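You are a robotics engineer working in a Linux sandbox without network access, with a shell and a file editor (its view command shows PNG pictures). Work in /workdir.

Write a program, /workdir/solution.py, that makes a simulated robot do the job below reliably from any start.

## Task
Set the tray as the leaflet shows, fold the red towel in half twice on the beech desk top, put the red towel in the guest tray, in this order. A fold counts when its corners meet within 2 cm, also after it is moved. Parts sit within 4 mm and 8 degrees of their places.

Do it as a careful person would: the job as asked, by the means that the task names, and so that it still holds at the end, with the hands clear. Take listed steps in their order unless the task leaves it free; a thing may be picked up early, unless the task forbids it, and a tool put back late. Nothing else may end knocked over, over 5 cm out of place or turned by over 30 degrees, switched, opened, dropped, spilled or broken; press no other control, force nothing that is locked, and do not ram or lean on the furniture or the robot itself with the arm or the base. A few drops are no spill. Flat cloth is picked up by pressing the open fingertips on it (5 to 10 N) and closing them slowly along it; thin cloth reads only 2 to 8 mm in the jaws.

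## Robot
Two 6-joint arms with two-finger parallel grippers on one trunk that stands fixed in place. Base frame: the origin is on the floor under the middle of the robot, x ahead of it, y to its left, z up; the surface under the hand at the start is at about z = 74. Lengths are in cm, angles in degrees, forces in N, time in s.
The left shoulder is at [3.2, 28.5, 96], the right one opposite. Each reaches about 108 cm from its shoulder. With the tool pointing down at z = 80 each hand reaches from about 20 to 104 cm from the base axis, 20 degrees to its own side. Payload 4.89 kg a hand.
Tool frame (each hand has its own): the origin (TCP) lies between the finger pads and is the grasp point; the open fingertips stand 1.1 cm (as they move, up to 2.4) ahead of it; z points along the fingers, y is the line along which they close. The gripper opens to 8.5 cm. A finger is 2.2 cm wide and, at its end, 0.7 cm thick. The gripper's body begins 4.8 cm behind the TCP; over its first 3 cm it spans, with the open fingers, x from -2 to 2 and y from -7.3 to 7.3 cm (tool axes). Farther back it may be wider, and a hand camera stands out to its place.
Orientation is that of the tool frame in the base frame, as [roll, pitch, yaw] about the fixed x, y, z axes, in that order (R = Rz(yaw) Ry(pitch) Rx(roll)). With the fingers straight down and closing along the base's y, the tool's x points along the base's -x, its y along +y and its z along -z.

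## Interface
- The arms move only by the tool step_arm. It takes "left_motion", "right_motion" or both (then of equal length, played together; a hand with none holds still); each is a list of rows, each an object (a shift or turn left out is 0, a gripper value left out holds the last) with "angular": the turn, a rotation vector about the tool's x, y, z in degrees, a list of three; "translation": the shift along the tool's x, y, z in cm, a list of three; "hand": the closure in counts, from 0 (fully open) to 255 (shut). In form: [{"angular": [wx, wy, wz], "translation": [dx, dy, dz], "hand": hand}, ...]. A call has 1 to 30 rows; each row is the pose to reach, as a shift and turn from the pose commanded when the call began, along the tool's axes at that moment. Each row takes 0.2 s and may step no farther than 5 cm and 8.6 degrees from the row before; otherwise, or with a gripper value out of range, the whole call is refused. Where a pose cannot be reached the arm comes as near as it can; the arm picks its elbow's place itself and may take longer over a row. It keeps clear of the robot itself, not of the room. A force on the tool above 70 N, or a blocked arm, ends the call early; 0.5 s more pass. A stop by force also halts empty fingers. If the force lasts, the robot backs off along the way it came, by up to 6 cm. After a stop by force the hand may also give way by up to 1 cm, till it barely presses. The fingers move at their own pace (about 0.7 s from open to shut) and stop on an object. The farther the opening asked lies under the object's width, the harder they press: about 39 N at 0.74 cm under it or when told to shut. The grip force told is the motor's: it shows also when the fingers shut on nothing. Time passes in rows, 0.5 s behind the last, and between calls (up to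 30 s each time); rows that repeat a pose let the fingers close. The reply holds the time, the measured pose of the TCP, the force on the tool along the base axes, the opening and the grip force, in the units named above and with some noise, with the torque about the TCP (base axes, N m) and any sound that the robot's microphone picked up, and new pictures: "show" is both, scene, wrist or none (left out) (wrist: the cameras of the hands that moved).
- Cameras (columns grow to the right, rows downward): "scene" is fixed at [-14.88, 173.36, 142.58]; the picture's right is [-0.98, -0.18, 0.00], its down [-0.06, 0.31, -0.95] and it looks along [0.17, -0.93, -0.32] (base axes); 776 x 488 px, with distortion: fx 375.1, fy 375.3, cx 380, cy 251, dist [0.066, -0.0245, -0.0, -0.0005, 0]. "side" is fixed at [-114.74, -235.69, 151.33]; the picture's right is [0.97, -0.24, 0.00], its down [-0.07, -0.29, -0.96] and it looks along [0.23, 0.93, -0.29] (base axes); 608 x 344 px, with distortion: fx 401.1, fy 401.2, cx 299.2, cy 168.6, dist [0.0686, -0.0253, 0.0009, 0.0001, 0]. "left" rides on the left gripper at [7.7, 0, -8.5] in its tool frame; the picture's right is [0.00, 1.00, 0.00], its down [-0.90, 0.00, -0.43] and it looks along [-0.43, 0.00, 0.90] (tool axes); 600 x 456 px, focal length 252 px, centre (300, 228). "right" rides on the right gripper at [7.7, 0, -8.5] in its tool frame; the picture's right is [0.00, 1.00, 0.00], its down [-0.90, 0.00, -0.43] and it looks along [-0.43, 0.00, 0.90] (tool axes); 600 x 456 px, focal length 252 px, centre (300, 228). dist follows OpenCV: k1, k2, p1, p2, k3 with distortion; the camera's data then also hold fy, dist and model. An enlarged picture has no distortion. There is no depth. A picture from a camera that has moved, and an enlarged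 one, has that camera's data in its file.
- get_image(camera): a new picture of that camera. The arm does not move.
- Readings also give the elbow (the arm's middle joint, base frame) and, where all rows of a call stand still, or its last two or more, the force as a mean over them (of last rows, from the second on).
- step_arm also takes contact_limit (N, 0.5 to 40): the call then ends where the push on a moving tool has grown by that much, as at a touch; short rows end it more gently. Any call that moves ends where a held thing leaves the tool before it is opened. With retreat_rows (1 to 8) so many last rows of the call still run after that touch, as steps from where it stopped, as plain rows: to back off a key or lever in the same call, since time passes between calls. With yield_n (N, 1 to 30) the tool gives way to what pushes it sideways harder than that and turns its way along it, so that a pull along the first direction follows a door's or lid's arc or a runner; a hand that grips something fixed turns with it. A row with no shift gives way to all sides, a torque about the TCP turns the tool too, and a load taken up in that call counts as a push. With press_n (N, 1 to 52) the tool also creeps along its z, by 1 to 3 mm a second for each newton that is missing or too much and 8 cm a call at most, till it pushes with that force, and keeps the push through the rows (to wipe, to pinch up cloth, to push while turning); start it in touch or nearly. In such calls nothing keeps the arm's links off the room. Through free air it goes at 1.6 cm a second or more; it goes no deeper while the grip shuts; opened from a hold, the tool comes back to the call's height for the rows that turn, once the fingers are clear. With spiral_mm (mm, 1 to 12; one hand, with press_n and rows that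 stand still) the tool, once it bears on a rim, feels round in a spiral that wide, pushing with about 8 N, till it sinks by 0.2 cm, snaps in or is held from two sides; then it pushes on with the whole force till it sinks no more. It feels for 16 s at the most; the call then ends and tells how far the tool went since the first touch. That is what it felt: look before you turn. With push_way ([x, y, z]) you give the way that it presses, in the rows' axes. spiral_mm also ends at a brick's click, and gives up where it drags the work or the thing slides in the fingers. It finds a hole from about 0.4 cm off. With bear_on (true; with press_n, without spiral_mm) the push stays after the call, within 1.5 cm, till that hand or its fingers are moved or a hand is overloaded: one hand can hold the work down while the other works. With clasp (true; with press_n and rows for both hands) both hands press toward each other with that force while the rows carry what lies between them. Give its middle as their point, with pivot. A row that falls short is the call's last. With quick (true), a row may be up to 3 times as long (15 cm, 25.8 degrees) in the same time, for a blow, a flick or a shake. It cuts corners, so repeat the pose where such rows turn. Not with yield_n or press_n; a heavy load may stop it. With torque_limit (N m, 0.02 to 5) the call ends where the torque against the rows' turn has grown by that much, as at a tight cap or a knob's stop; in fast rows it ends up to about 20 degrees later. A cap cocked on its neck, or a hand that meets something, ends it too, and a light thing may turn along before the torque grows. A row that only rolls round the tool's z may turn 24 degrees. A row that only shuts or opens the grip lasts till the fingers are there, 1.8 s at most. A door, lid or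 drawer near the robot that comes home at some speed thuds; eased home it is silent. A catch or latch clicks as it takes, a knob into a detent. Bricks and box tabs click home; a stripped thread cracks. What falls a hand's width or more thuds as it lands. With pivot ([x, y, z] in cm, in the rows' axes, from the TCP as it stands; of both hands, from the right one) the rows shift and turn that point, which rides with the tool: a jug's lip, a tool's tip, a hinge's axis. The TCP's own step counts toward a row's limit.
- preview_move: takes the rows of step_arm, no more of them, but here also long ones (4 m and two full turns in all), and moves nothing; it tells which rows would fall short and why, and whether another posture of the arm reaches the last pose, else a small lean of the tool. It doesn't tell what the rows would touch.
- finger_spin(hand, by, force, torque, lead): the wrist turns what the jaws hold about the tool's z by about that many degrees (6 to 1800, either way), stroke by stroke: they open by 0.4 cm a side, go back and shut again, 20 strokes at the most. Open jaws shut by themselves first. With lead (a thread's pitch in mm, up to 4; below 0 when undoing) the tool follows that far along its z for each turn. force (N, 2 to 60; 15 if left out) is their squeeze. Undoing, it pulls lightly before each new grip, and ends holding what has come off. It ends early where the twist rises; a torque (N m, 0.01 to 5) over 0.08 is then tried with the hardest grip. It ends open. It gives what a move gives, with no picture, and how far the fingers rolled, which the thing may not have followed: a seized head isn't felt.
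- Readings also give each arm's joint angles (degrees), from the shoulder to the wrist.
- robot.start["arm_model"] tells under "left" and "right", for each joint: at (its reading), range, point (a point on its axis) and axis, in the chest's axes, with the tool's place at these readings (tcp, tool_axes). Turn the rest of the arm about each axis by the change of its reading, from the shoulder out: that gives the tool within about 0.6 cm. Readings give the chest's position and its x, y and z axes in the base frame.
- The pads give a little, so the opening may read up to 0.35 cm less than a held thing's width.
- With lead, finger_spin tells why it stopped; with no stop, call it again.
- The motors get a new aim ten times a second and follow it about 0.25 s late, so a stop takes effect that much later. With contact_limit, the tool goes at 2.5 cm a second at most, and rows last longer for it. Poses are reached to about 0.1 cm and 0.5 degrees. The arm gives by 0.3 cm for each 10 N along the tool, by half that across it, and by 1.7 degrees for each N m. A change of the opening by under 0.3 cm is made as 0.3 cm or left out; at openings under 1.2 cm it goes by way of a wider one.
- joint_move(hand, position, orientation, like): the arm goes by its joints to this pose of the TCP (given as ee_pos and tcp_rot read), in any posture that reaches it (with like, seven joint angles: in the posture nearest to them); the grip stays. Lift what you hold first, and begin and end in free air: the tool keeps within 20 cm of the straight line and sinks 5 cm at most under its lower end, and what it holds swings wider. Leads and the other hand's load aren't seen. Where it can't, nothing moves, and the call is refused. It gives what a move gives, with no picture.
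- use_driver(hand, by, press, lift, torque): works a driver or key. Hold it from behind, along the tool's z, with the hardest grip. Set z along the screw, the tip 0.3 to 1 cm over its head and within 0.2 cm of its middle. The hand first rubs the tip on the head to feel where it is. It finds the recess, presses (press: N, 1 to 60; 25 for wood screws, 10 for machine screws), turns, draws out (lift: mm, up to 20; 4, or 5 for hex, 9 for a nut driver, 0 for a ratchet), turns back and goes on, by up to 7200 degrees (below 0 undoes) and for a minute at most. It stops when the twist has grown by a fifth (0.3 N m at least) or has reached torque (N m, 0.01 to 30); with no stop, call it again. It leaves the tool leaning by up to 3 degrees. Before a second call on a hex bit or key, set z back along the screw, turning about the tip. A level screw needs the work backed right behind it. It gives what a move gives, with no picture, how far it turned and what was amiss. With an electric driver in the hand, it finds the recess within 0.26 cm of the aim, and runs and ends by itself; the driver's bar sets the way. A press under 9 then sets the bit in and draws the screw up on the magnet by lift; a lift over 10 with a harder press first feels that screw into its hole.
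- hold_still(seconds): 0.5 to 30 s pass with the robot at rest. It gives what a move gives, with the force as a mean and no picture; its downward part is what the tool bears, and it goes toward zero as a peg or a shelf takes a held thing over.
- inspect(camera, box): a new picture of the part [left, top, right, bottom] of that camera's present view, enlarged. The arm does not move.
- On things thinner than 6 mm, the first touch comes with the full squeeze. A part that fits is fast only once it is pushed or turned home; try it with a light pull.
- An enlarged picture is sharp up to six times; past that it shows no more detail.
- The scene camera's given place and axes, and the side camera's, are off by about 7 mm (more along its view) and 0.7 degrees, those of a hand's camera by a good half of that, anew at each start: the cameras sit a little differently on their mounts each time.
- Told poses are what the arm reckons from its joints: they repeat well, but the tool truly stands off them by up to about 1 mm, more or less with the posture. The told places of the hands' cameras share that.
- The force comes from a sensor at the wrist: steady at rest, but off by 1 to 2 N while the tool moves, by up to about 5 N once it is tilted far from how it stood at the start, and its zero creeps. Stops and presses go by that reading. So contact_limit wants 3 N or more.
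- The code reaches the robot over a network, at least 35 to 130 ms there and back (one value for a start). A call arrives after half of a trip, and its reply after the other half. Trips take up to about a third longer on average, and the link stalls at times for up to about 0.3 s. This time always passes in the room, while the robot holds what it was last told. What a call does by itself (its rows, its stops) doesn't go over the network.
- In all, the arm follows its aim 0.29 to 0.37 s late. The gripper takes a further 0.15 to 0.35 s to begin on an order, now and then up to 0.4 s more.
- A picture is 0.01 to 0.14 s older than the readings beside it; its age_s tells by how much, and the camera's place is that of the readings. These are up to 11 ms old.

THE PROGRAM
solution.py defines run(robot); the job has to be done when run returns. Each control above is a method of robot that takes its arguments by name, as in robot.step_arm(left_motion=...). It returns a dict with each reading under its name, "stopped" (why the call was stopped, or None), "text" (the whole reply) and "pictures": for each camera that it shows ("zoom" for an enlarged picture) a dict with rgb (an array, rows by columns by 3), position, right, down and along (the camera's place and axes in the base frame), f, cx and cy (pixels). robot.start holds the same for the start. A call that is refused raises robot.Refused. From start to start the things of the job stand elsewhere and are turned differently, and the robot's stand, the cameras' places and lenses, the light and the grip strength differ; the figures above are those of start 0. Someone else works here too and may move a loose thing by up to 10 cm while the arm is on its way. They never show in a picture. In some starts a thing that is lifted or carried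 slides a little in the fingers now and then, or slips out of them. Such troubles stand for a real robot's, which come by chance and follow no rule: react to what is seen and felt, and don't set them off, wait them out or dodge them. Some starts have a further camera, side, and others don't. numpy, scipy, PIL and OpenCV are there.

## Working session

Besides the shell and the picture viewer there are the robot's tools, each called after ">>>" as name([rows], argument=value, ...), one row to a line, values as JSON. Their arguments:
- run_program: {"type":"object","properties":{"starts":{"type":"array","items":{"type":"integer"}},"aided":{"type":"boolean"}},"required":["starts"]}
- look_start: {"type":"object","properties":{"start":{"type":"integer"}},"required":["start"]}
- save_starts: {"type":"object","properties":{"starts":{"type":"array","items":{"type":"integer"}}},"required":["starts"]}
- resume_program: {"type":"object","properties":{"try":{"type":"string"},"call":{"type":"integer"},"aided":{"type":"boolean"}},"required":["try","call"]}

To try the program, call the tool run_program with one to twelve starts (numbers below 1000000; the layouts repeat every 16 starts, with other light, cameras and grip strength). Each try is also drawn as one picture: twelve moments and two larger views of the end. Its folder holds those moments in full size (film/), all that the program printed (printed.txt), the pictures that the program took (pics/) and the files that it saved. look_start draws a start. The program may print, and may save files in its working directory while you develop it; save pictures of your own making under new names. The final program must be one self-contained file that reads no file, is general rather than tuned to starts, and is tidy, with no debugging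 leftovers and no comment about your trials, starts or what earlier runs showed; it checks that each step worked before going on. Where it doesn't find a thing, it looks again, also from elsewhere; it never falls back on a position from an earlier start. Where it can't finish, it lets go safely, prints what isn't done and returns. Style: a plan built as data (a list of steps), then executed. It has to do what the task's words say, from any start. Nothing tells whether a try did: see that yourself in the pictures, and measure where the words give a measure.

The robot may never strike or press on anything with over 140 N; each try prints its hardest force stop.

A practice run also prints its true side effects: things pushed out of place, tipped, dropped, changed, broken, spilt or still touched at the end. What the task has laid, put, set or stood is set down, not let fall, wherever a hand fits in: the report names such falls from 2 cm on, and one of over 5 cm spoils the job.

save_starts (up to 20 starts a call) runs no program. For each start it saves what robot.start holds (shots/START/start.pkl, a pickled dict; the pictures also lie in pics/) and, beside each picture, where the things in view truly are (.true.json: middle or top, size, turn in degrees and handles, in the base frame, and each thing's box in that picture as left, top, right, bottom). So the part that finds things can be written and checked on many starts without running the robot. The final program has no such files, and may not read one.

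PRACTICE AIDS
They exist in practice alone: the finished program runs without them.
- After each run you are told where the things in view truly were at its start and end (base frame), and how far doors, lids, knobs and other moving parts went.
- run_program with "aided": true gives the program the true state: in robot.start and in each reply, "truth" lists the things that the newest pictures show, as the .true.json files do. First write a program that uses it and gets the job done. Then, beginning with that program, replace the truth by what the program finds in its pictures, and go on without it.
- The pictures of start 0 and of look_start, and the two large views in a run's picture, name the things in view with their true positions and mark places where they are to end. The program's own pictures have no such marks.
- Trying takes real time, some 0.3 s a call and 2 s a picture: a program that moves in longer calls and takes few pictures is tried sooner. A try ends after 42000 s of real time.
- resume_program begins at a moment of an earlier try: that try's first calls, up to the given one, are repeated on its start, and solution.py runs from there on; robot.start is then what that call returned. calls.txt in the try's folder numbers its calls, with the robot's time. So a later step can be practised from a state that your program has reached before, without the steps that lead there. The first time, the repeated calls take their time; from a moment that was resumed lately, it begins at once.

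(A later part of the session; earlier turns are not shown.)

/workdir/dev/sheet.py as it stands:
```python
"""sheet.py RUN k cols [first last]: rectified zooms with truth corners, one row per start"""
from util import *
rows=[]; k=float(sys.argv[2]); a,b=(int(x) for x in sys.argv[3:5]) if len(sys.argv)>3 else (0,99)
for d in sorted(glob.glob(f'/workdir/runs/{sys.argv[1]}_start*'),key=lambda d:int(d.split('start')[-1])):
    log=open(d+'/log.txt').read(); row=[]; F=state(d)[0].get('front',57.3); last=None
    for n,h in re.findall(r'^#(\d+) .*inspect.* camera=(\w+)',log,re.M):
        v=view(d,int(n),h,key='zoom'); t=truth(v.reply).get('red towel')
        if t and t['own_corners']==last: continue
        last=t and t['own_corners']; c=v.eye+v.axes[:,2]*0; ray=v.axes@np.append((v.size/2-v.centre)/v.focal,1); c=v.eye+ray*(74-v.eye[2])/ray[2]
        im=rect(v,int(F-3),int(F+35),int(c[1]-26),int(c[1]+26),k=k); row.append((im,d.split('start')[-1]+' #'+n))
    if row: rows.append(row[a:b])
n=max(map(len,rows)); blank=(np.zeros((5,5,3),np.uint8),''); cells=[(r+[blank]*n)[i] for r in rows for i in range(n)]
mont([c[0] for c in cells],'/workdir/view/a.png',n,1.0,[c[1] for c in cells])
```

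View /workdir/start0/pics/000_scene.png

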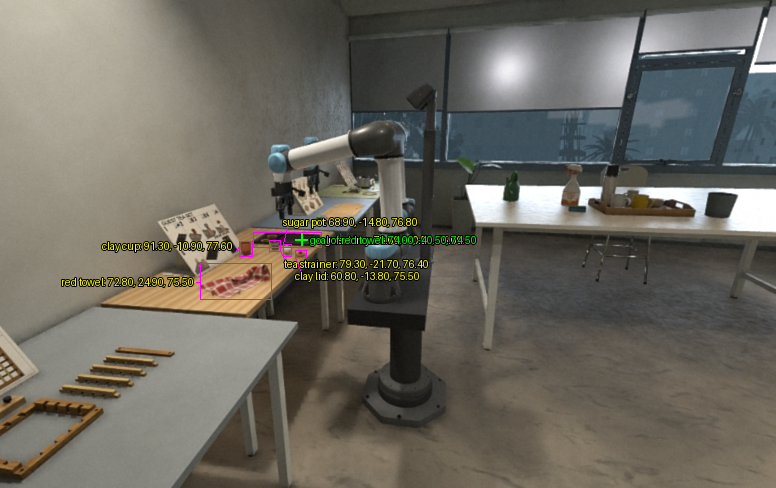

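```bash
cd /workdir/dev && sed -n '/TRAY DONE/,$p' ../runs/015_start63/log.txt | cut -c1-260 | tail -75; python3 sheet.py 015 5 1 9
```

```text
      towel [[63.5, -14.5, 74.8], [90.1, -14.2, 74.2], [89.4, 25.4, 74.4], [63.0, 22.8, 74.1]] 0.92 76.0
#104 1578s inspect camera=left box=[147, 35, 433, 252]
   TRUTH [[63.5, -14.5, 74.8], [90.1, -14.2, 74.2], [89.4, 25.4, 74.4], [63.0, 22.8, 74.1]] pairs 26.6 26.5 / 37.3 39.6 all 47.57
   flat? share 0.94 [77.2  5.3] [38.1 25.6] 92.6 1.6 [(82, np.float32(0.47)), (151, np.float32(0.52)), (81, np.float32(0.21)), (90, np.float32(0.5)), (98, np.float32(0.55))]
STEP fold_once
#105 1588s step_arm t=280.0 | l15 [88.62, 5.55, 77.42] [-179.8, 0.4, -177.8] F[0.1, 0.0, 0.7] o5.04 | r15 [65.29, 4.74, 77.19] [-179.8, 17.8, -177.7] F[0.8, 0.8, -0.1] o5.04 show=wrist
   pinch at left [88.6  5.5] changed 0.01
   pinch at right [66.   4.7] changed 0.16
#106 1604s step_arm t=281.9 | l5 [88.6, 5.53, 76.25] [-179.9, 0.5, -177.8] F[0.0, -0.1, 2.9] o5.04 | r5 [65.63, 4.73, 76.43] [-179.9, 17.8, -177.7] F[-1.2, -0.2, 7.4] o5.07 press_n=7.0
#107 1687s step_arm t=289.3 | l5 [88.7, 5.59, 76.56] [-179.8, 0.1, -177.8] F[-0.7, 0.5, 6.6] o0.33 | r5 [65.62, 4.69, 76.75] [-179.8, 18.2, -177.7] F[-0.2, -1.2, 7.6] o0.21 press_n=7.0
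#108 1701s step_arm t=290.6 | l3 [88.64, 5.6, 79.24] [-179.8, 0.0, -177.8] F[0.5, -0.2, 0.2] o0.33 | r3 [65.6, 4.64, 79.32] [-179.8, 18.0, -177.7] F[0.6, 0.8, -0.9] o0.21 show=wrist
      towel [[62.8, -11.6, 74.6], [90.4, -12.2, 74.2], [90.0, 23.1, 74.4], [62.5, 20.5, 74.2]] 0.85 78.9
   pinched [0.33, 0.21]
#109 1727s step_arm t=292.9 | l8 [88.19, 5.61, 95.57] [-176.8, 7.1, -177.6] F[0.2, -0.2, 0.1] o0.33 | r8 [65.82, 4.71, 95.38] [-179.8, 17.6, -177.7] F[0.6, 0.1, -1.0] o0.21 show=wrist
      towel [[62.7, 6.9, 76.3], [90.1, 5.3, 75.2], [91.1, 5.8, 75.2], [64.1, 7.3, 76.4]] 0.11 94.9
#110 1744s step_arm t=294.5 | l5 [89.31, 5.7, 95.52] [-176.8, 7.0, -177.6] F[-0.3, -0.2, 0.0] o0.33 | r5 [64.69, 4.61, 95.32] [-179.8, 17.6, -177.7] F[0.6, 0.4, -0.8] o0.21 contact_limit=3.0 show=wrist STOP stopped in row 5 (left hand): the force on the tool c
      towel [[63.1, 5.6, 75.3], [90.6, 5.8, 74.9], [90.3, 6.6, 74.9], [63.2, 6.5, 76.2]] 0.07 94.7
   stretched to 24.201475151431847
#111 1786s step_arm t=298.2 | l15 [58.18, 16.63, 95.91] [180.0, -0.3, -90.3] F[0.1, -0.2, 0.4] o0.24 | r15 [58.28, -7.6, 95.9] [-179.8, 18.4, -89.8] F[0.6, -0.7, -0.7] o0.21 show=wrist
      towel [[56.7, -9.4, 75.9], [59.5, 17.8, 75.5], [58.1, 17.8, 75.3], [55.8, -9.0, 76.8]] 0.08 95.1
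#112 1845s step_arm t=301.9 | l15 [86.32, 16.67, 77.2] [-179.7, -0.1, -90.0] F[-0.7, 0.0, 1.6] o0.24 | r15 [86.28, -7.58, 77.09] [-179.8, 18.4, -89.9] F[-0.6, -0.2, 0.7] o0.21 show=wrist
      towel [[69.8, -10.1, 74.1], [68.5, 17.7, 74.1], [68.3, 17.3, 74.4], [70.7, -10.4, 74.5]] 0.48 76.5
#113 1867s step_arm t=304.1 | l2 [86.32, 16.7, 77.1] [-179.7, -0.1, -90.0] F[-0.2, 0.3, 0.6] o4.05 | r2 [86.28, -7.58, 77.08] [-179.7, 17.9, -89.9] F[-0.1, -0.6, -0.4] o3.99 
#114 1875s step_arm t=305.8 | l5 [86.29, 16.64, 86.12] [-179.7, -0.1, -90.0] F[0.0, -0.1, 0.3] o4.05 | r5 [86.31, -7.59, 86.04] [-179.7, 17.9, -89.9] F[0.2, -0.9, -1.1] o3.99 
#115 1885s step_arm t=309.3 | l14 [62.05, 41.95, 101.95] [180.0, 0.1, 180.0] F[-0.1, -0.3, 0.5] o8.52 | r14 [73.8, 1.37, 111.99] [179.9, 0.1, -179.9] F[0.1, -0.3, -0.2] o8.52 show=wrist
      towel [[69.2, -9.9, 74.1], [68.5, 17.8, 74.1], [68.3, 17.4, 74.6], [70.0, -10.1, 74.8]] 0.5 76.2
#116 1886s inspect camera=right box=[213, 101, 412, 252]
   TRUTH [[69.2, -9.9, 74.1], [68.5, 17.8, 74.1], [68.3, 17.4, 74.6], [70.0, -10.1, 74.8]] pairs 27.7 27.6 / 1.1 0.7 all 27.95
   folded? share 0.489 [78.4  4.1] [26.9 19. ] 92.4 0.6
STEP fold_twice
#117 1898s step_arm t=312.8 | l13 [70.0, 3.84, 76.61] [179.8, 18.1, -178.8] F[-0.2, -0.2, 0.3] o7.53 | r13 [86.19, 4.24, 76.76] [179.8, 6.2, -178.9] F[0.0, 0.1, -0.1] o7.53 show=wrist
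   pinch at right [86.3  4.3] changed 0.01
   pinch at left [70.5  3.9] changed 0.06
#118 1916s step_arm t=314.6 | l5 [70.33, 3.88, 75.92] [179.9, 18.1, -178.8] F[-1.9, 0.0, 5.9] o7.59 | r5 [86.28, 4.24, 75.67] [-179.9, 6.2, -178.9] F[0.0, -0.3, 6.4] o7.59 press_n=7.0
#119 2049s step_arm t=323.5 | l7 [70.16, 3.8, 76.84] [-179.9, 18.4, -178.7] F[-0.2, -1.4, 7.4] o0.60 | r7 [86.24, 4.24, 76.67] [-179.9, 6.1, -178.9] F[-0.8, -0.5, 6.5] o0.36 press_n=7.0
#120 2079s step_arm t=325.4 | l3 [70.09, 3.89, 79.43] [179.9, 18.1, -178.7] F[0.1, 0.0, -0.2] o0.39 | r3 [86.22, 4.26, 79.23] [-179.9, 6.1, -178.9] F[0.1, 0.0, -0.5] o0.36 show=wrist
      towel [[68.8, -5.4, 74.1], [68.5, 15.3, 74.3], [67.7, 13.5, 74.5], [69.6, -5.7, 74.5]] 0.38 80.1
   pinched [0.36, 0.39]
#121 2111s step_arm t=327.3 | l6 [70.31, 3.85, 89.7] [-180.0, 17.8, -178.7] F[0.0, -0.1, -0.1] o0.39 | r6 [86.04, 3.99, 89.71] [174.9, 8.5, -179.1] F[0.4, 0.0, -0.7] o0.36 show=wrist
      towel [[68.8, 3.8, 77.0], [68.7, 6.9, 75.3], [67.5, 6.7, 77.6], [69.4, 3.0, 77.3]] 0.11 90.4
#122 2133s step_arm t=328.6 | l5 [69.78, 3.89, 89.62] [-180.0, 17.8, -178.7] F[0.0, 0.3, 0.6] o0.39 | r5 [86.56, 4.02, 89.72] [175.0, 8.5, -179.1] F[0.3, -0.4, -0.3] o0.36 contact_limit=3.0 show=wrist STOP stopped in row 4 (right hand): the force on the tool c
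      towel [[68.7, 3.6, 76.8], [68.8, 4.8, 74.7], [67.3, 5.6, 77.2], [69.1, 2.8, 77.1]] 0.08 90.3
   stretched to 16.39196192178937
#123 2170s step_arm t=330.8 | l7 [70.36, 16.64, 89.03] [179.7, 17.9, 179.7] F[0.0, -0.7, 0.1] o0.39 | r7 [85.93, 16.1, 88.83] [165.2, 19.0, 177.4] F[0.3, -0.4, -0.7] o0.36 show=wrist
      towel [[69.1, 15.8, 76.3], [69.0, 16.2, 74.2], [67.6, 18.0, 76.6], [69.4, 15.2, 76.7]] 0.09 89.7
#124 2235s step_arm t=334.9 | l13 [70.35, -10.4, 77.2] [179.5, 18.1, 179.6] F[-0.2, 1.0, 4.8] o0.48 | r13 [86.72, -10.36, 77.08] [180.0, 0.3, 179.6] F[0.2, -0.3, 1.3] o0.45 show=wrist
      towel [[68.8, -0.6, 74.2], [68.8, 1.8, 74.5], [67.7, -0.3, 74.5], [69.2, -1.0, 74.1]] 0.25 77.8
#125 2276s step_arm t=338.0 | l2 [70.31, -10.43, 77.22] [179.3, 18.2, 179.6] F[-0.1, 0.3, 0.1] o4.05 | r2 [86.73, -10.35, 77.02] [180.0, 0.3, 179.6] F[0.0, -0.4, -0.5] o4.05 
#126 2288s step_arm t=339.6 | l5 [70.37, -10.27, 86.0] [-180.0, 17.9, 179.8] F[-0.2, 0.2, 0.1] o4.05 | r5 [86.74, -10.32, 86.07] [180.0, 0.3, 179.6] F[-0.3, -0.2, -0.4] o4.05 
#127 2299s step_arm t=343.1 | l14 [61.99, 42.02, 101.91] [-179.6, -0.1, 179.9] F[0.2, 0.0, 0.5] o8.49 | r14 [78.97, -13.34, 111.95] [-180.0, 0.0, -179.9] F[0.2, -0.3, -0.2] o8.49 show=wrist
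      towel [[69.0, 0.2, 74.2], [69.0, 2.7, 74.1], [68.0, 0.9, 75.0], [69.4, -0.4, 74.1]] 0.28 76.7
#128 2301s inspect camera=right box=[246, 69, 452, 226]
   TRUTH [[69.0, 0.2, 74.2], [69.0, 2.7, 74.1], [68.0, 0.9, 75.0], [69.4, -0.4, 74.1]] pairs 2.5 2.1 / 0.7 2.2 all 3.13
   folded? share 0.272 [78.4 -5.1] [19.4 14.9] 5.1 0.7
STEP stow_towel
   tray [ 79.25 -30.5 ] guess [ 78.9 -30.4] score 0.87
#129 2308s step_arm t=345.9 | r9 [78.96, -11.29, 77.51] [178.0, -0.2, -174.9] F[0.3, -0.3, -0.1] o4.47 show=wrist
   pinch at right [ 79.  -11.2] changed 0.02
#130 2327s step_arm t=347.7 | r5 [78.99, -11.3, 76.35] [177.8, -0.1, -174.8] F[-1.3, -0.9, 6.4] o4.53 press_n=7.0
#131 2365s step_arm t=349.9 | r8 [78.9, -9.79, 76.7] [178.1, 0.3, -175.0] F[0.2, -2.7, 7.5] o1.23 press_n=7.0
#132 2402s step_arm t=352.0 | r2 [78.85, -9.71, 76.67] [177.9, 0.2, -174.9] F[-0.2, -0.1, 6.5] o0.24 press_n=7.0
#133 2421s step_arm t=353.3 | r3 [78.81, -9.68, 79.33] [178.0, 0.0, -175.0] F[-0.2, -0.3, -0.7] o0.24 show=wrist
      towel [[67.7, -2.2, 74.2], [67.2, 0.3, 74.1], [66.6, -2.6, 74.9], [68.3, -2.5, 74.1]] 0.24 78.9
   pinched [0.24]
#134 2479s step_arm t=356.9 | r15 [79.21, -34.42, 77.38] [-180.0, 0.0, -179.9] F[-0.4, 2.0, 2.1] o0.24 show=wrist
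      towel [[69.3, -23.9, 75.7], [69.2, -21.7, 74.9], [69.8, -24.3, 76.7], [69.5, -22.6, 74.6]] 0.24 78.5
#135 2510s step_arm t=359.0 | r7 [79.21, -35.92, 77.28] [179.8, -0.1, -179.9] F[-0.1, 0.1, -0.1] o4.05 
#136 2522s step_arm t=360.7 | r5 [79.22, -35.94, 86.26] [179.9, -0.1, -179.9] F[-0.2, -0.1, -0.2] o4.05 
#137 2529s step_arm t=362.7 | l7 [61.98, 42.02, 101.89] [179.8, -0.2, 179.9] F[0.2, 0.3, 0.5] o8.49 | r7 [79.32, -30.5, 111.89] [-180.0, -0.1, -179.9] F[0.0, 0.0, -0.5] o8.52 show=wrist
      towel [[69.1, -23.7, 75.1], [69.1, -21.3, 74.7], [69.1, -23.9, 76.0], [69.5, -22.6, 74.6]] 0.26 77.3
#138 2530s inspect camera=right box=[209, 72, 414, 228]
   TRUTH [[69.1, -23.7, 75.1], [69.1, -21.3, 74.7], [69.1, -23.9, 76.0], [69.5, -22.6, 74.6]] pairs 2.4 2.0 / 1.3 2.9 all 2.91
   folded? share 0.283 [ 79.1 -28.5] [19.  15.7] 10.5 2.3
   tray [ 79.25 -30.75] guess [ 79.2 -30.5] score 0.83
FAILED the towel does not lie within the tray
```

View /workdir/view/a.png

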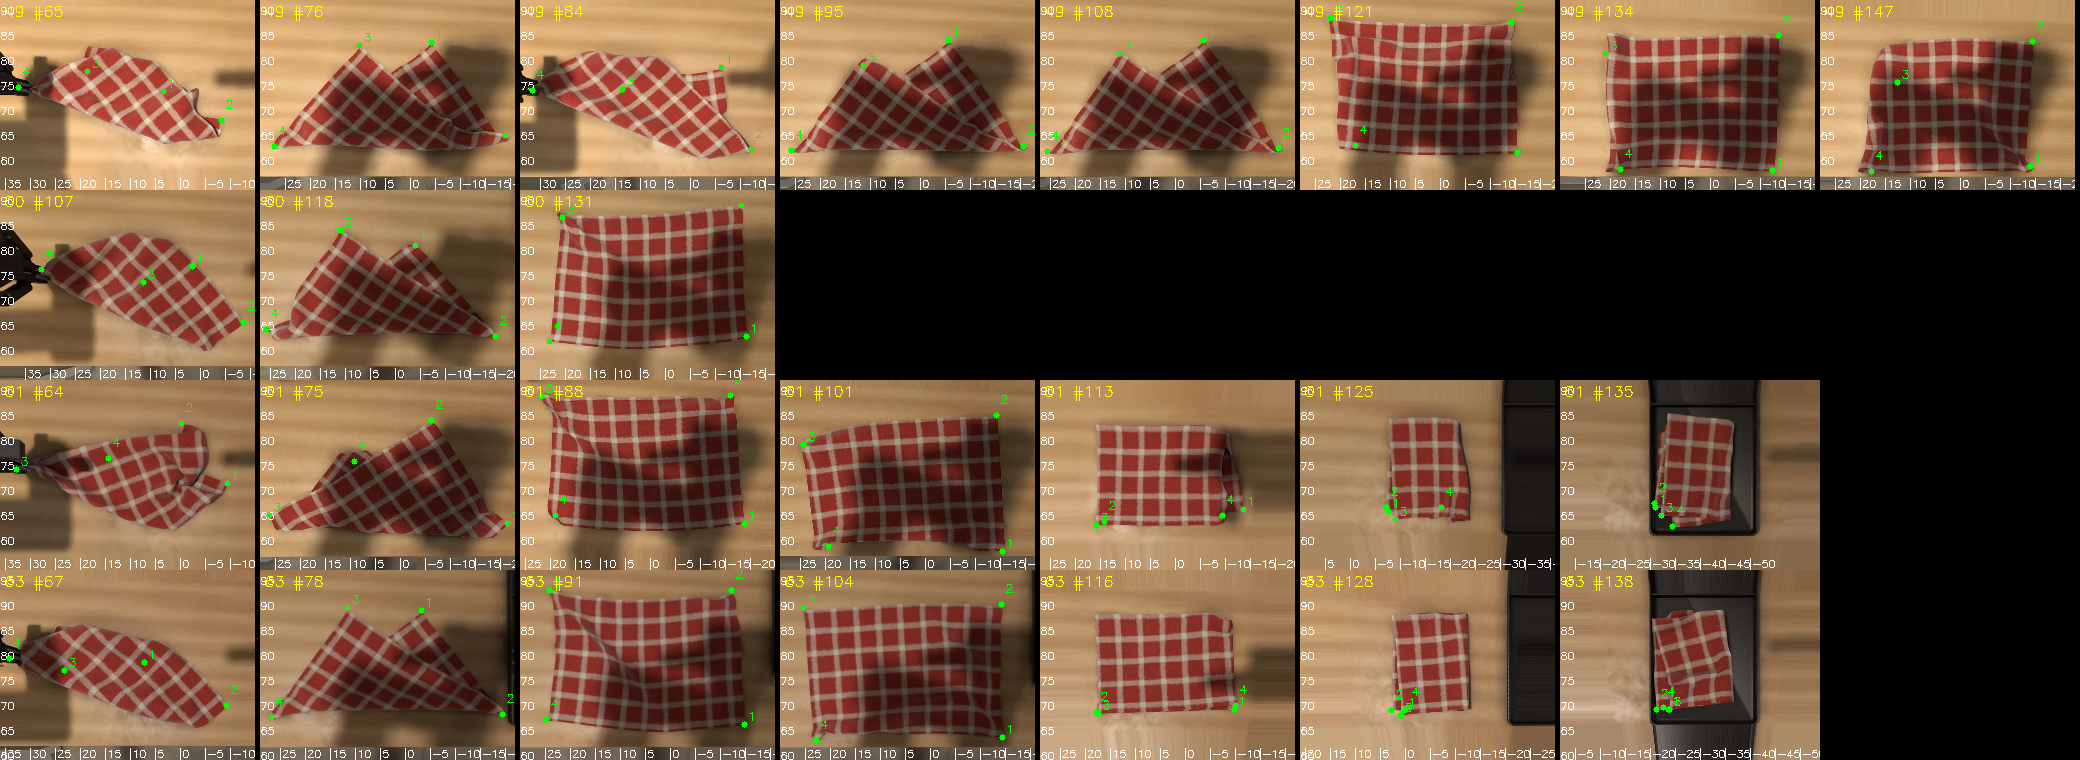

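```bash
cd /workdir/dev && for s in 51 49; do echo == $s; sed -n '/TRAY DONE/,$p' ../runs/015_start$s/log.txt | grep -E "^#.*show=wrist|      towel|STEP|pinched" | sed -E 's/ [0-9]+s step_arm t=[0-9.]+//; s/F\[[^]]*\]//g; s/\] \[[^]]*\]/]/g; s/show=wrist//' | cut -c1-130 | awk '/^#/{printf "\n%s",$0;next}{sub(/^ +/," ");printf "%s",$0}' | sed -E 's/ +/ /g' | cut -c1-200 | head -42; done
```

```text
== 51
STEP spread
#55 | l9 [74.98, 23.98, 112.06] o8.51 | r9 [61.98, -42.08, 102.01] o8.51 
#57 | l11 [90.32, 33.3, 77.46] o4.85 
#60 | l3 [90.33, 33.3, 79.24] o0.26 towel [[70.7, 29.1, 74.1], [73.6, 19.3, 74.1], [91.3, 35.6, 76.5], [80.1, 43.0, 74.2]] 0.33 80.9 pinched [0.26]
#61 | l23 [71.83, -12.57, 121.08] o0.26 towel [[69.0, -19.8, 79.2], [76.8, -15.6, 85.8], [71.6, -11.3, 117.2], [74.1, -13.9, 101.2]] 0.1 120.9
#62 | l23 [74.27, 28.94, 78.88] o0.26 towel [[71.4, -9.5, 74.1], [83.3, -0.4, 74.1], [74.2, 32.7, 75.9], [76.3, 14.3, 74.1]] 0.46 78.7
#63 | r10 [74.12, -4.95, 110.05] o8.51 towel [[71.4, -9.5, 74.1], [83.3, -0.3, 74.1], [74.1, 32.8, 75.9], [76.3, 14.3, 74.1]] 0.46 78.7 towel [[71.3, -9.5, 74.2], [83.3, -0.3, 74.1], [74.1, 32.7, 75.9
#65 | r17 [70.64, -6.03, 77.26] o6.01 towel [[71.3, -9.5, 74.2], [83.3, -0.3, 74.1], [74.2, 32.7, 75.9], [76.3, 14.3, 74.1]] 0.46 78.7
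#68 | r3 [70.63, -6.06, 79.2] o0.23 towel [[70.9, -8.9, 76.7], [83.3, -0.2, 74.1], [74.2, 32.7, 75.9], [76.3, 14.4, 74.1]] 0.43 80.2 pinched [0.23]
#69 | l14 [85.33, 20.11, 101.37] o0.26 | r14 [85.26, -14.12, 101.27] o0.23 towel [[85.2, -17.0, 98.8], [86.3, -7.2, 78.6], [85.0, 23.9, 98.8], [83.7, 11.0, 82.6]] 0.23 102.2
#70 | l10 [85.34, 24.68, 101.41] o0.26 | r10 [85.29, -18.7, 101.26] o0.23 contact_limit=3.0 STOP stopped in row 10 (left hand): towel [[85.3, -21.6, 98.8], [87.2, -4.7, 81.0], [84.9, 28.4, 98.7], [83.
#71 | l16 [65.3, 24.33, 77.61] o0.26 | r16 [65.23, -18.24, 77.74] o0.23 towel [[65.2, -21.1, 75.2], [83.8, -5.3, 74.1], [65.6, 28.2, 74.8], [75.9, 10.1, 74.1]] 0.47 78.7
#74 | l14 [74.17, 3.03, 112.05] o8.48 | r14 [61.86, -42.01, 102.0] o8.51 towel [[63.3, -21.5, 74.1], [83.9, -6.3, 74.1], [64.9, 26.2, 74.2], [75.8, 9.2, 74.1]] 0.59 75.6
#76 | l15 [64.44, 23.08, 77.2] o5.97 | r15 [80.63, -5.83, 77.32] o6.04 
#79 | l3 [64.51, 23.0, 79.19] o0.36 | r3 [80.63, -5.85, 79.25] o0.20 towel [[64.3, -21.9, 74.1], [82.9, -5.3, 77.0], [65.0, 26.3, 77.0], [74.8, 9.8, 74.2]] 0.54 78.7 pinched [0.36, 0.2]
#80 | l14 [66.39, 18.55, 104.18] o0.36 | r14 [66.14, -12.57, 104.21] o0.20 towel [[64.3, -15.5, 77.9], [68.4, -13.5, 102.1], [68.8, 21.0, 102.0], [66.4, 20.1, 83.4]] 0.2 103.6
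#81 | l8 [66.4, 19.53, 104.17] o0.36 | r8 [66.18, -13.57, 104.28] o0.20 contact_limit=3.0 STOP stopped in row 5 (left hand): th towel [[65.5, -15.8, 77.7], [68.5, -14.5, 102.1], [68.8, 21.9, 102.0], [
#82 | l7 [53.21, 19.24, 104.02] o0.36 | r7 [53.27, -13.2, 103.96] o0.20 towel [[51.6, -15.7, 77.6], [55.6, -14.1, 101.8], [55.6, 21.7, 101.8], [53.5, 20.6, 83.2]] 0.15 103.5
#83 | l19 [85.77, 19.2, 77.25] o0.36 | r19 [85.78, -13.09, 77.45] o0.20 towel [[63.6, -18.9, 74.1], [88.0, -14.0, 75.3], [88.2, 21.6, 75.1], [64.9, 19.0, 76.2]] 0.81 76.8
#87 | l11 [74.16, 2.9, 111.95] o8.51 | r11 [61.99, -42.02, 102.13] o8.51 towel [[63.3, -18.9, 74.1], [89.0, -16.1, 74.3], [88.8, 21.7, 74.4], [64.9, 19.0, 76.2]] 0.92 76.2
#89 | l13 [66.98, 17.95, 77.22] o6.04 | r13 [65.45, -16.35, 77.28] o6.01 
#92 | l3 [67.0, 17.85, 79.17] o0.26 | r3 [65.48, -16.21, 79.33] o0.23 towel [[63.7, -18.4, 76.8], [88.7, -17.0, 74.1], [88.4, 22.2, 74.2], [66.4, 19.5, 77.9]] 0.83 78.3 pinched [0.26, 0.23]
#93 | l14 [82.29, 18.67, 104.16] o0.26 | r14 [82.26, -12.41, 104.27] o0.23 towel [[80.1, -14.3, 101.8], [84.2, -14.9, 79.8], [77.9, 20.4, 80.2], [81.0, 19.8, 102.9]] 0.14 103.2
#94 | l8 [82.34, 20.0, 104.11] o0.26 | r8 [82.18, -13.78, 104.28] o0.23 contact_limit=3.0 STOP stopped in row 6 (left hand): th towel [[80.1, -15.7, 101.8], [85.3, -15.1, 79.6], [79.3, 22.8, 79.7], [8
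#95 | l4 [89.51, 19.65, 104.04] o0.26 | r4 [89.43, -13.75, 103.92] o0.23 towel [[87.8, -15.4, 101.0], [91.9, -15.3, 79.7], [87.9, 22.8, 79.7], [88.4, 20.7, 102.6]] 0.13 103.2
#96 | l17 [60.82, 19.53, 77.25] o0.26 | r17 [60.85, -13.6, 77.19] o0.23 towel [[58.7, -15.5, 74.7], [84.4, -14.4, 74.1], [78.5, 24.2, 74.1], [59.6, 20.6, 76.0]] 0.79 77.1
#100 | l9 [74.13, 2.85, 112.0] o8.51 | r9 [61.8, -41.98, 102.14] o8.51 towel [[57.8, -15.5, 74.1], [84.9, -14.3, 74.1], [79.1, 24.4, 74.1], [58.7, 19.4, 75.5]] 0.85 76.4STEP fold_once
#102 | l14 [82.27, 5.17, 77.32] o5.05 | r14 [60.7, 3.36, 77.26] o5.05 towel [[57.6, -15.4, 74.1], [84.9, -14.3, 74.1], [79.1, 24.4, 74.1], [58.5, 19.3, 75.3]] 0.87 76.4
#105 | l3 [82.26, 5.15, 79.16] o0.23 | r3 [60.94, 3.28, 79.56] o0.40 towel [[57.1, -12.9, 74.1], [84.5, -12.4, 74.1], [83.1, 22.8, 74.3], [58.9, 18.3, 75.4]] 0.81 78.9 pinched [0.23, 0.4]
#106 | l8 [82.09, 5.17, 95.7] o0.23 | r8 [61.11, 3.29, 95.52] o0.40 towel [[57.1, 7.1, 77.2], [82.9, 5.4, 75.1], [84.4, 5.9, 75.1], [61.2, 8.6, 78.5]] 0.1 94.9
#107 | l5 [83.03, 5.22, 95.61] o0.23 | r5 [60.23, 3.17, 95.54] o0.40 contact_limit=3.0 STOP stopped in row 5 (left hand): the f towel [[56.5, 5.6, 76.9], [82.9, 4.7, 75.4], [84.4, 5.1, 75.1], [60.5, 7
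#108 | l14 [53.21, 13.64, 96.0] o0.23 | r14 [53.3, -8.52, 95.9] o0.40 towel [[50.0, -11.9, 77.4], [54.2, 14.1, 75.4], [54.0, 15.6, 75.5], [49.3, -7.9, 78.2]] 0.08 95.2
#109 | l15 [81.29, 13.75, 77.24] o0.23 | r15 [81.34, -8.33, 77.12] o0.40 towel [[66.2, -13.6, 74.7], [63.7, 14.1, 74.1], [63.0, 15.8, 74.3], [65.2, -9.6, 76.2]] 0.48 76.4
#112 | l14 [61.92, 41.95, 101.94] o8.51 | r14 [72.93, 2.13, 112.03] o8.51 towel [[66.1, -13.6, 74.3], [63.7, 14.1, 74.1], [63.0, 15.8, 74.4], [65.0, -9.4, 76.1]] 0.49 77.2STEP fold_twice
#114 | l14 [64.41, 1.23, 76.52] o8.05 | r14 [81.14, 2.36, 76.68] o8.05 
#117 | l3 [64.44, 1.19, 79.55] o0.43 | r3 [81.15, 2.32, 79.32] o1.16 towel [[65.2, -10.2, 74.7], [63.3, 11.3, 74.1], [62.5, 11.0, 74.3], [64.2, -4.4, 76.1]] 0.38 79.6 pinched [1.16, 0.43]
#118 | l6 [64.67, 1.24, 89.77] o0.43 | r6 [81.08, 2.26, 89.95] o1.16 towel [[64.8, -0.5, 75.1], [65.1, 0.9, 74.8], [63.7, 0.4, 77.0], [63.9, -1.3, 80.9]] 0.11 90.0
#119 | l5 [64.28, 1.23, 89.76] o0.43 | r5 [81.5, 2.28, 89.89] o1.09 contact_limit=3.0 STOP stopped in row 3 (right hand): the f towel [[64.7, -0.4, 75.0], [65.1, 1.1, 74.8], [63.6, 0.5, 76.8], [63.9, 
#120 | l4 [65.29, 8.04, 89.04] o0.43 | r4 [81.7, 7.86, 89.15] o1.06 towel [[65.4, 5.8, 74.5], [66.1, 6.8, 74.1], [64.5, 6.9, 76.1], [64.7, 5.4, 80.0]] 0.11 88.9
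#121 | l13 [65.29, -19.14, 77.48] o0.56 | r13 [81.83, -19.02, 77.41] o0.33 towel [[66.0, -7.3, 74.1], [66.6, -6.9, 74.2], [64.2, -8.7, 74.1], [66.4, -17.8, 74.1]] 0.23 77.5
#124 | l16 [62.21, 42.12, 101.82] o8.51 | r16 [73.92, -23.33, 111.99] o8.51 towel [[65.7, -7.6, 74.1], [66.4, -7.2, 74.2], [64.1, -9.1, 74.2], [66.6, -18.2, 74.2]] 0.28 77.1STEP stow_towel
#126 | r9 [74.46, -21.53, 77.31] o5.51 
== 49
STEP spread
#56 | l9 [74.95, 23.98, 111.98] o8.51 | r9 [61.97, -41.91, 102.02] o8.47 
#58 | l12 [79.44, 26.06, 77.4] o4.84 
#61 | l3 [79.42, 26.04, 79.25] o0.24 towel [[72.1, 11.1, 75.0], [78.4, 2.6, 74.1], [93.9, 21.7, 74.1], [77.7, 28.9, 76.7]] 0.41 80.5 pinched [0.24]
#62 | l23 [71.27, -17.16, 120.82] o0.24 towel [[74.2, -14.9, 85.6], [67.0, -25.4, 79.5], [75.4, -21.0, 98.4], [72.6, -14.8, 117.7]] 0.15 120.1
#63 | l22 [74.0, 28.96, 78.72] o0.24 towel [[73.8, 3.4, 74.1], [68.0, -8.3, 74.3], [77.7, 18.6, 74.2], [74.5, 32.2, 76.1]] 0.37 78.5
#64 | r10 [74.0, -4.91, 109.9] o8.47 towel [[73.8, 3.4, 74.1], [68.0, -8.3, 74.3], [77.7, 18.6, 74.2], [74.4, 32.3, 76.1]] 0.37 78.5 towel [[73.8, 3.4, 74.1], [68.0, -8.3, 74.3], [77.7, 18.6, 74.2], [
#66 | r18 [66.68, -5.32, 77.2] o6.01 towel [[73.8, 3.4, 74.1], [68.0, -8.3, 74.3], [77.7, 18.6, 74.2], [74.5, 32.2, 76.1]] 0.37 78.5
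#69 | r3 [66.69, -5.29, 79.09] o0.29 towel [[73.8, 3.5, 74.1], [67.7, -7.3, 75.6], [77.7, 18.6, 74.2], [74.5, 32.2, 76.1]] 0.35 80.5 pinched [0.29]
#70 | l14 [85.02, 19.98, 101.21] o0.24 | r14 [84.96, -14.06, 101.15] o0.29 towel [[83.6, -7.6, 77.8], [85.3, -16.3, 97.7], [83.5, 9.4, 79.1], [85.5, 23.3, 98.6]] 0.21 102.3
#71 | l10 [85.05, 24.57, 101.22] o0.24 | r10 [84.99, -18.66, 101.22] o0.29 contact_limit=3.0 STOP stopped in row 10 (left hand) towel [[85.2, -5.3, 80.6], [85.4, -20.8, 97.8], [85.4, 8.7, 82.8], [85.4
#72 | l16 [64.89, 24.34, 77.85] o0.24 | r16 [65.02, -18.24, 77.62] o0.29 towel [[83.6, -4.5, 74.1], [65.5, -20.4, 74.2], [82.8, 9.5, 74.1], [65.1, 27.6, 75.3]] 0.51 78.6
#75 | l14 [74.02, 2.84, 111.84] o8.51 | r14 [61.92, -42.01, 101.99] o8.47 towel [[83.5, -4.2, 74.1], [64.9, -19.1, 76.1], [83.0, 10.2, 74.1], [62.7, 27.2, 75.4]] 0.56 76.9
#77 | l12 [63.9, 24.99, 77.5] o4.84 
#80 | l3 [63.92, 25.0, 79.16] o0.20 towel [[83.5, -4.1, 74.1], [64.7, -18.9, 76.3], [82.4, 11.3, 74.1], [62.6, 27.1, 78.0]] 0.55 79.6 pinched [0.2]
#81 | l23 [71.35, -13.86, 120.88] o0.20 towel [[72.7, -24.6, 86.7], [66.3, -22.8, 78.3], [72.2, -14.5, 100.3], [71.6, -11.8, 119.1]] 0.13 121.6
#82 | l23 [74.09, 29.02, 78.74] o0.20 towel [[78.5, -6.3, 74.1], [62.2, -12.3, 74.9], [74.1, 13.6, 74.3], [74.0, 31.5, 77.6]] 0.47 79.2
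#83 | r10 [73.99, -4.98, 109.96] o8.47 
#85 | r13 [62.97, -9.01, 77.21] o6.07 
#88 | r3 [62.95, -9.0, 79.21] o0.24 towel [[78.5, -6.3, 74.1], [62.2, -11.6, 77.6], [74.1, 13.6, 74.3], [74.0, 31.5, 77.6]] 0.45 80.5 pinched [0.24]
#89 | l15 [85.03, 22.21, 101.25] o0.20 | r15 [84.92, -16.19, 101.26] o0.24 towel [[90.9, -6.7, 80.9], [85.3, -19.0, 99.7], [85.6, 10.7, 82.0], [84.9, 24.7, 100.1]] 0.26 102.6
#90 | l6 [85.04, 24.9, 101.32] o0.20 | r6 [85.02, -18.89, 101.23] o0.24 contact_limit=3.0 towel [[90.7, -6.0, 82.1], [85.4, -21.6, 99.6], [85.5, 10.5, 83.8], [84.9, 27.4, 100.2]] 0.2 102.5
#91 | l16 [65.01, 24.66, 77.61] o0.20 | r16 [65.0, -18.58, 77.57] o0.24 towel [[84.0, -5.7, 74.1], [65.3, -21.3, 76.0], [78.9, 11.3, 74.1], [64.9, 27.2, 76.5]] 0.51 78.8
#94 | l14 [74.04, 2.96, 111.89] o8.51 | r14 [62.0, -42.08, 101.88] o8.51 towel [[84.0, -5.7, 74.1], [62.8, -20.7, 76.0], [78.9, 11.3, 74.1], [62.0, 25.7, 75.1]] 0.56 77.1
#96 | l19 [77.27, 10.66, 77.17] o6.01 | r19 [63.33, -18.21, 77.18] o6.05 
#99 | l3 [77.31, 10.62, 79.32] o4.05 | r3 [63.31, -18.19, 79.23] o4.16 towel [[84.0, -5.7, 74.1], [62.3, -20.6, 75.8], [81.2, 11.1, 74.1], [61.7, 25.5, 75.2]] 0.57 77.1 pinched [4.05, 4.16]
#100 | l18 [66.06, 18.47, 104.36] o4.05 | r18 [66.0, -12.5, 104.45] o4.16 
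#101 | l8 [66.04, 22.0, 104.35] o4.05 | r8 [66.06, -16.0, 104.41] o4.16 contact_limit=3.0 
#102 | l7 [53.0, 21.7, 103.96] o4.05 | r7 [53.01, -15.61, 103.94] o4.16 
#103 | l19 [85.41, 21.59, 77.01] o4.05 | r19 [85.48, -15.7, 77.12] o4.16 
#107 | l11 [74.05, 3.09, 111.92] o8.51 | r11 [61.92, -42.01, 101.93] o8.51 
#109 | l19 [78.13, 10.24, 77.21] o6.05 | r19 [62.98, -18.3, 77.22] o6.05 
#112 | l3 [78.13, 10.22, 79.19] o0.33 | r3 [62.99, -18.23, 79.24] o1.17 towel [[83.6, -6.2, 74.1], [62.7, -20.3, 78.4], [80.9, 10.7, 79.7], [63.5, 25.3, 75.2]] 0.52 79.7 pinched [0.33, 1.17]
#113 | l19 [66.04, 18.38, 104.18] o0.33 | r19 [65.96, -12.48, 104.25] o1.23 towel [[69.0, -13.4, 78.6], [67.9, -13.6, 103.6], [68.3, 20.2, 104.6], [65.2, 16.5, 81.6]] 0.21 104.6
#114 | l8 [66.08, 19.32, 104.16] o0.33 | r8 [65.96, -13.45, 104.31] o1.23 contact_limit=3.0 STOP stopped in row 4 (left hand): towel [[67.3, -13.7, 78.5], [67.9, -14.6, 103.6], [68.3, 21.1, 104.5], [6
#115 | l7 [52.99, 18.99, 103.94] o0.33 | r7 [52.99, -13.08, 103.95] o1.23 towel [[53.1, -14.0, 78.1], [54.9, -14.2, 103.3], [55.2, 20.8, 104.3], [51.9, 18.6, 81.3]] 0.19 104.3
#116 | l19 [85.54, 19.17, 77.22] o0.33 | r19 [85.42, -13.03, 77.09] o1.23 towel [[61.8, -15.4, 74.1], [87.3, -14.1, 76.4], [87.8, 21.0, 77.6], [63.1, 17.0, 74.1]] 0.78 77.6
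#120 | l11 [73.83, 2.92, 111.88] o8.51 | r11 [62.03, -42.11, 101.97] o8.51 towel [[61.5, -15.4, 74.1], [87.5, -14.2, 74.7], [88.3, 21.9, 75.8], [63.0, 16.9, 74.1]] 0.87 76.2
#122 | l11 [64.54, 18.07, 77.19] o6.05 | r11 [63.68, -13.05, 77.17] o6.05 
#125 | l3 [64.49, 17.96, 79.18] o0.48 | r3 [63.73, -13.04, 79.24] o0.20 towel [[62.9, -14.1, 76.7], [87.3, -14.1, 74.3], [87.0, 23.6, 74.1], [63.9, 18.3, 76.7]] 0.81 78.7 pinched [0.48, 0.2]
#126 | l14 [81.98, 18.39, 104.11] o0.48 | r14 [82.13, -12.43, 104.04] o0.20 towel [[81.2, -13.5, 101.5], [86.6, -13.0, 78.3], [80.6, 19.0, 79.5], [81.4, 18.8, 101.6]] 0.19 103.6
#127 | l8 [81.9, 18.52, 104.05] o0.48 | r8 [82.1, -12.56, 104.09] o0.20 contact_limit=3.0 STOP stopped in row 3 (left hand): th towel [[81.2, -13.6, 101.6], [83.1, -13.3, 78.3], [80.0, 19.4, 79.7], [8
```

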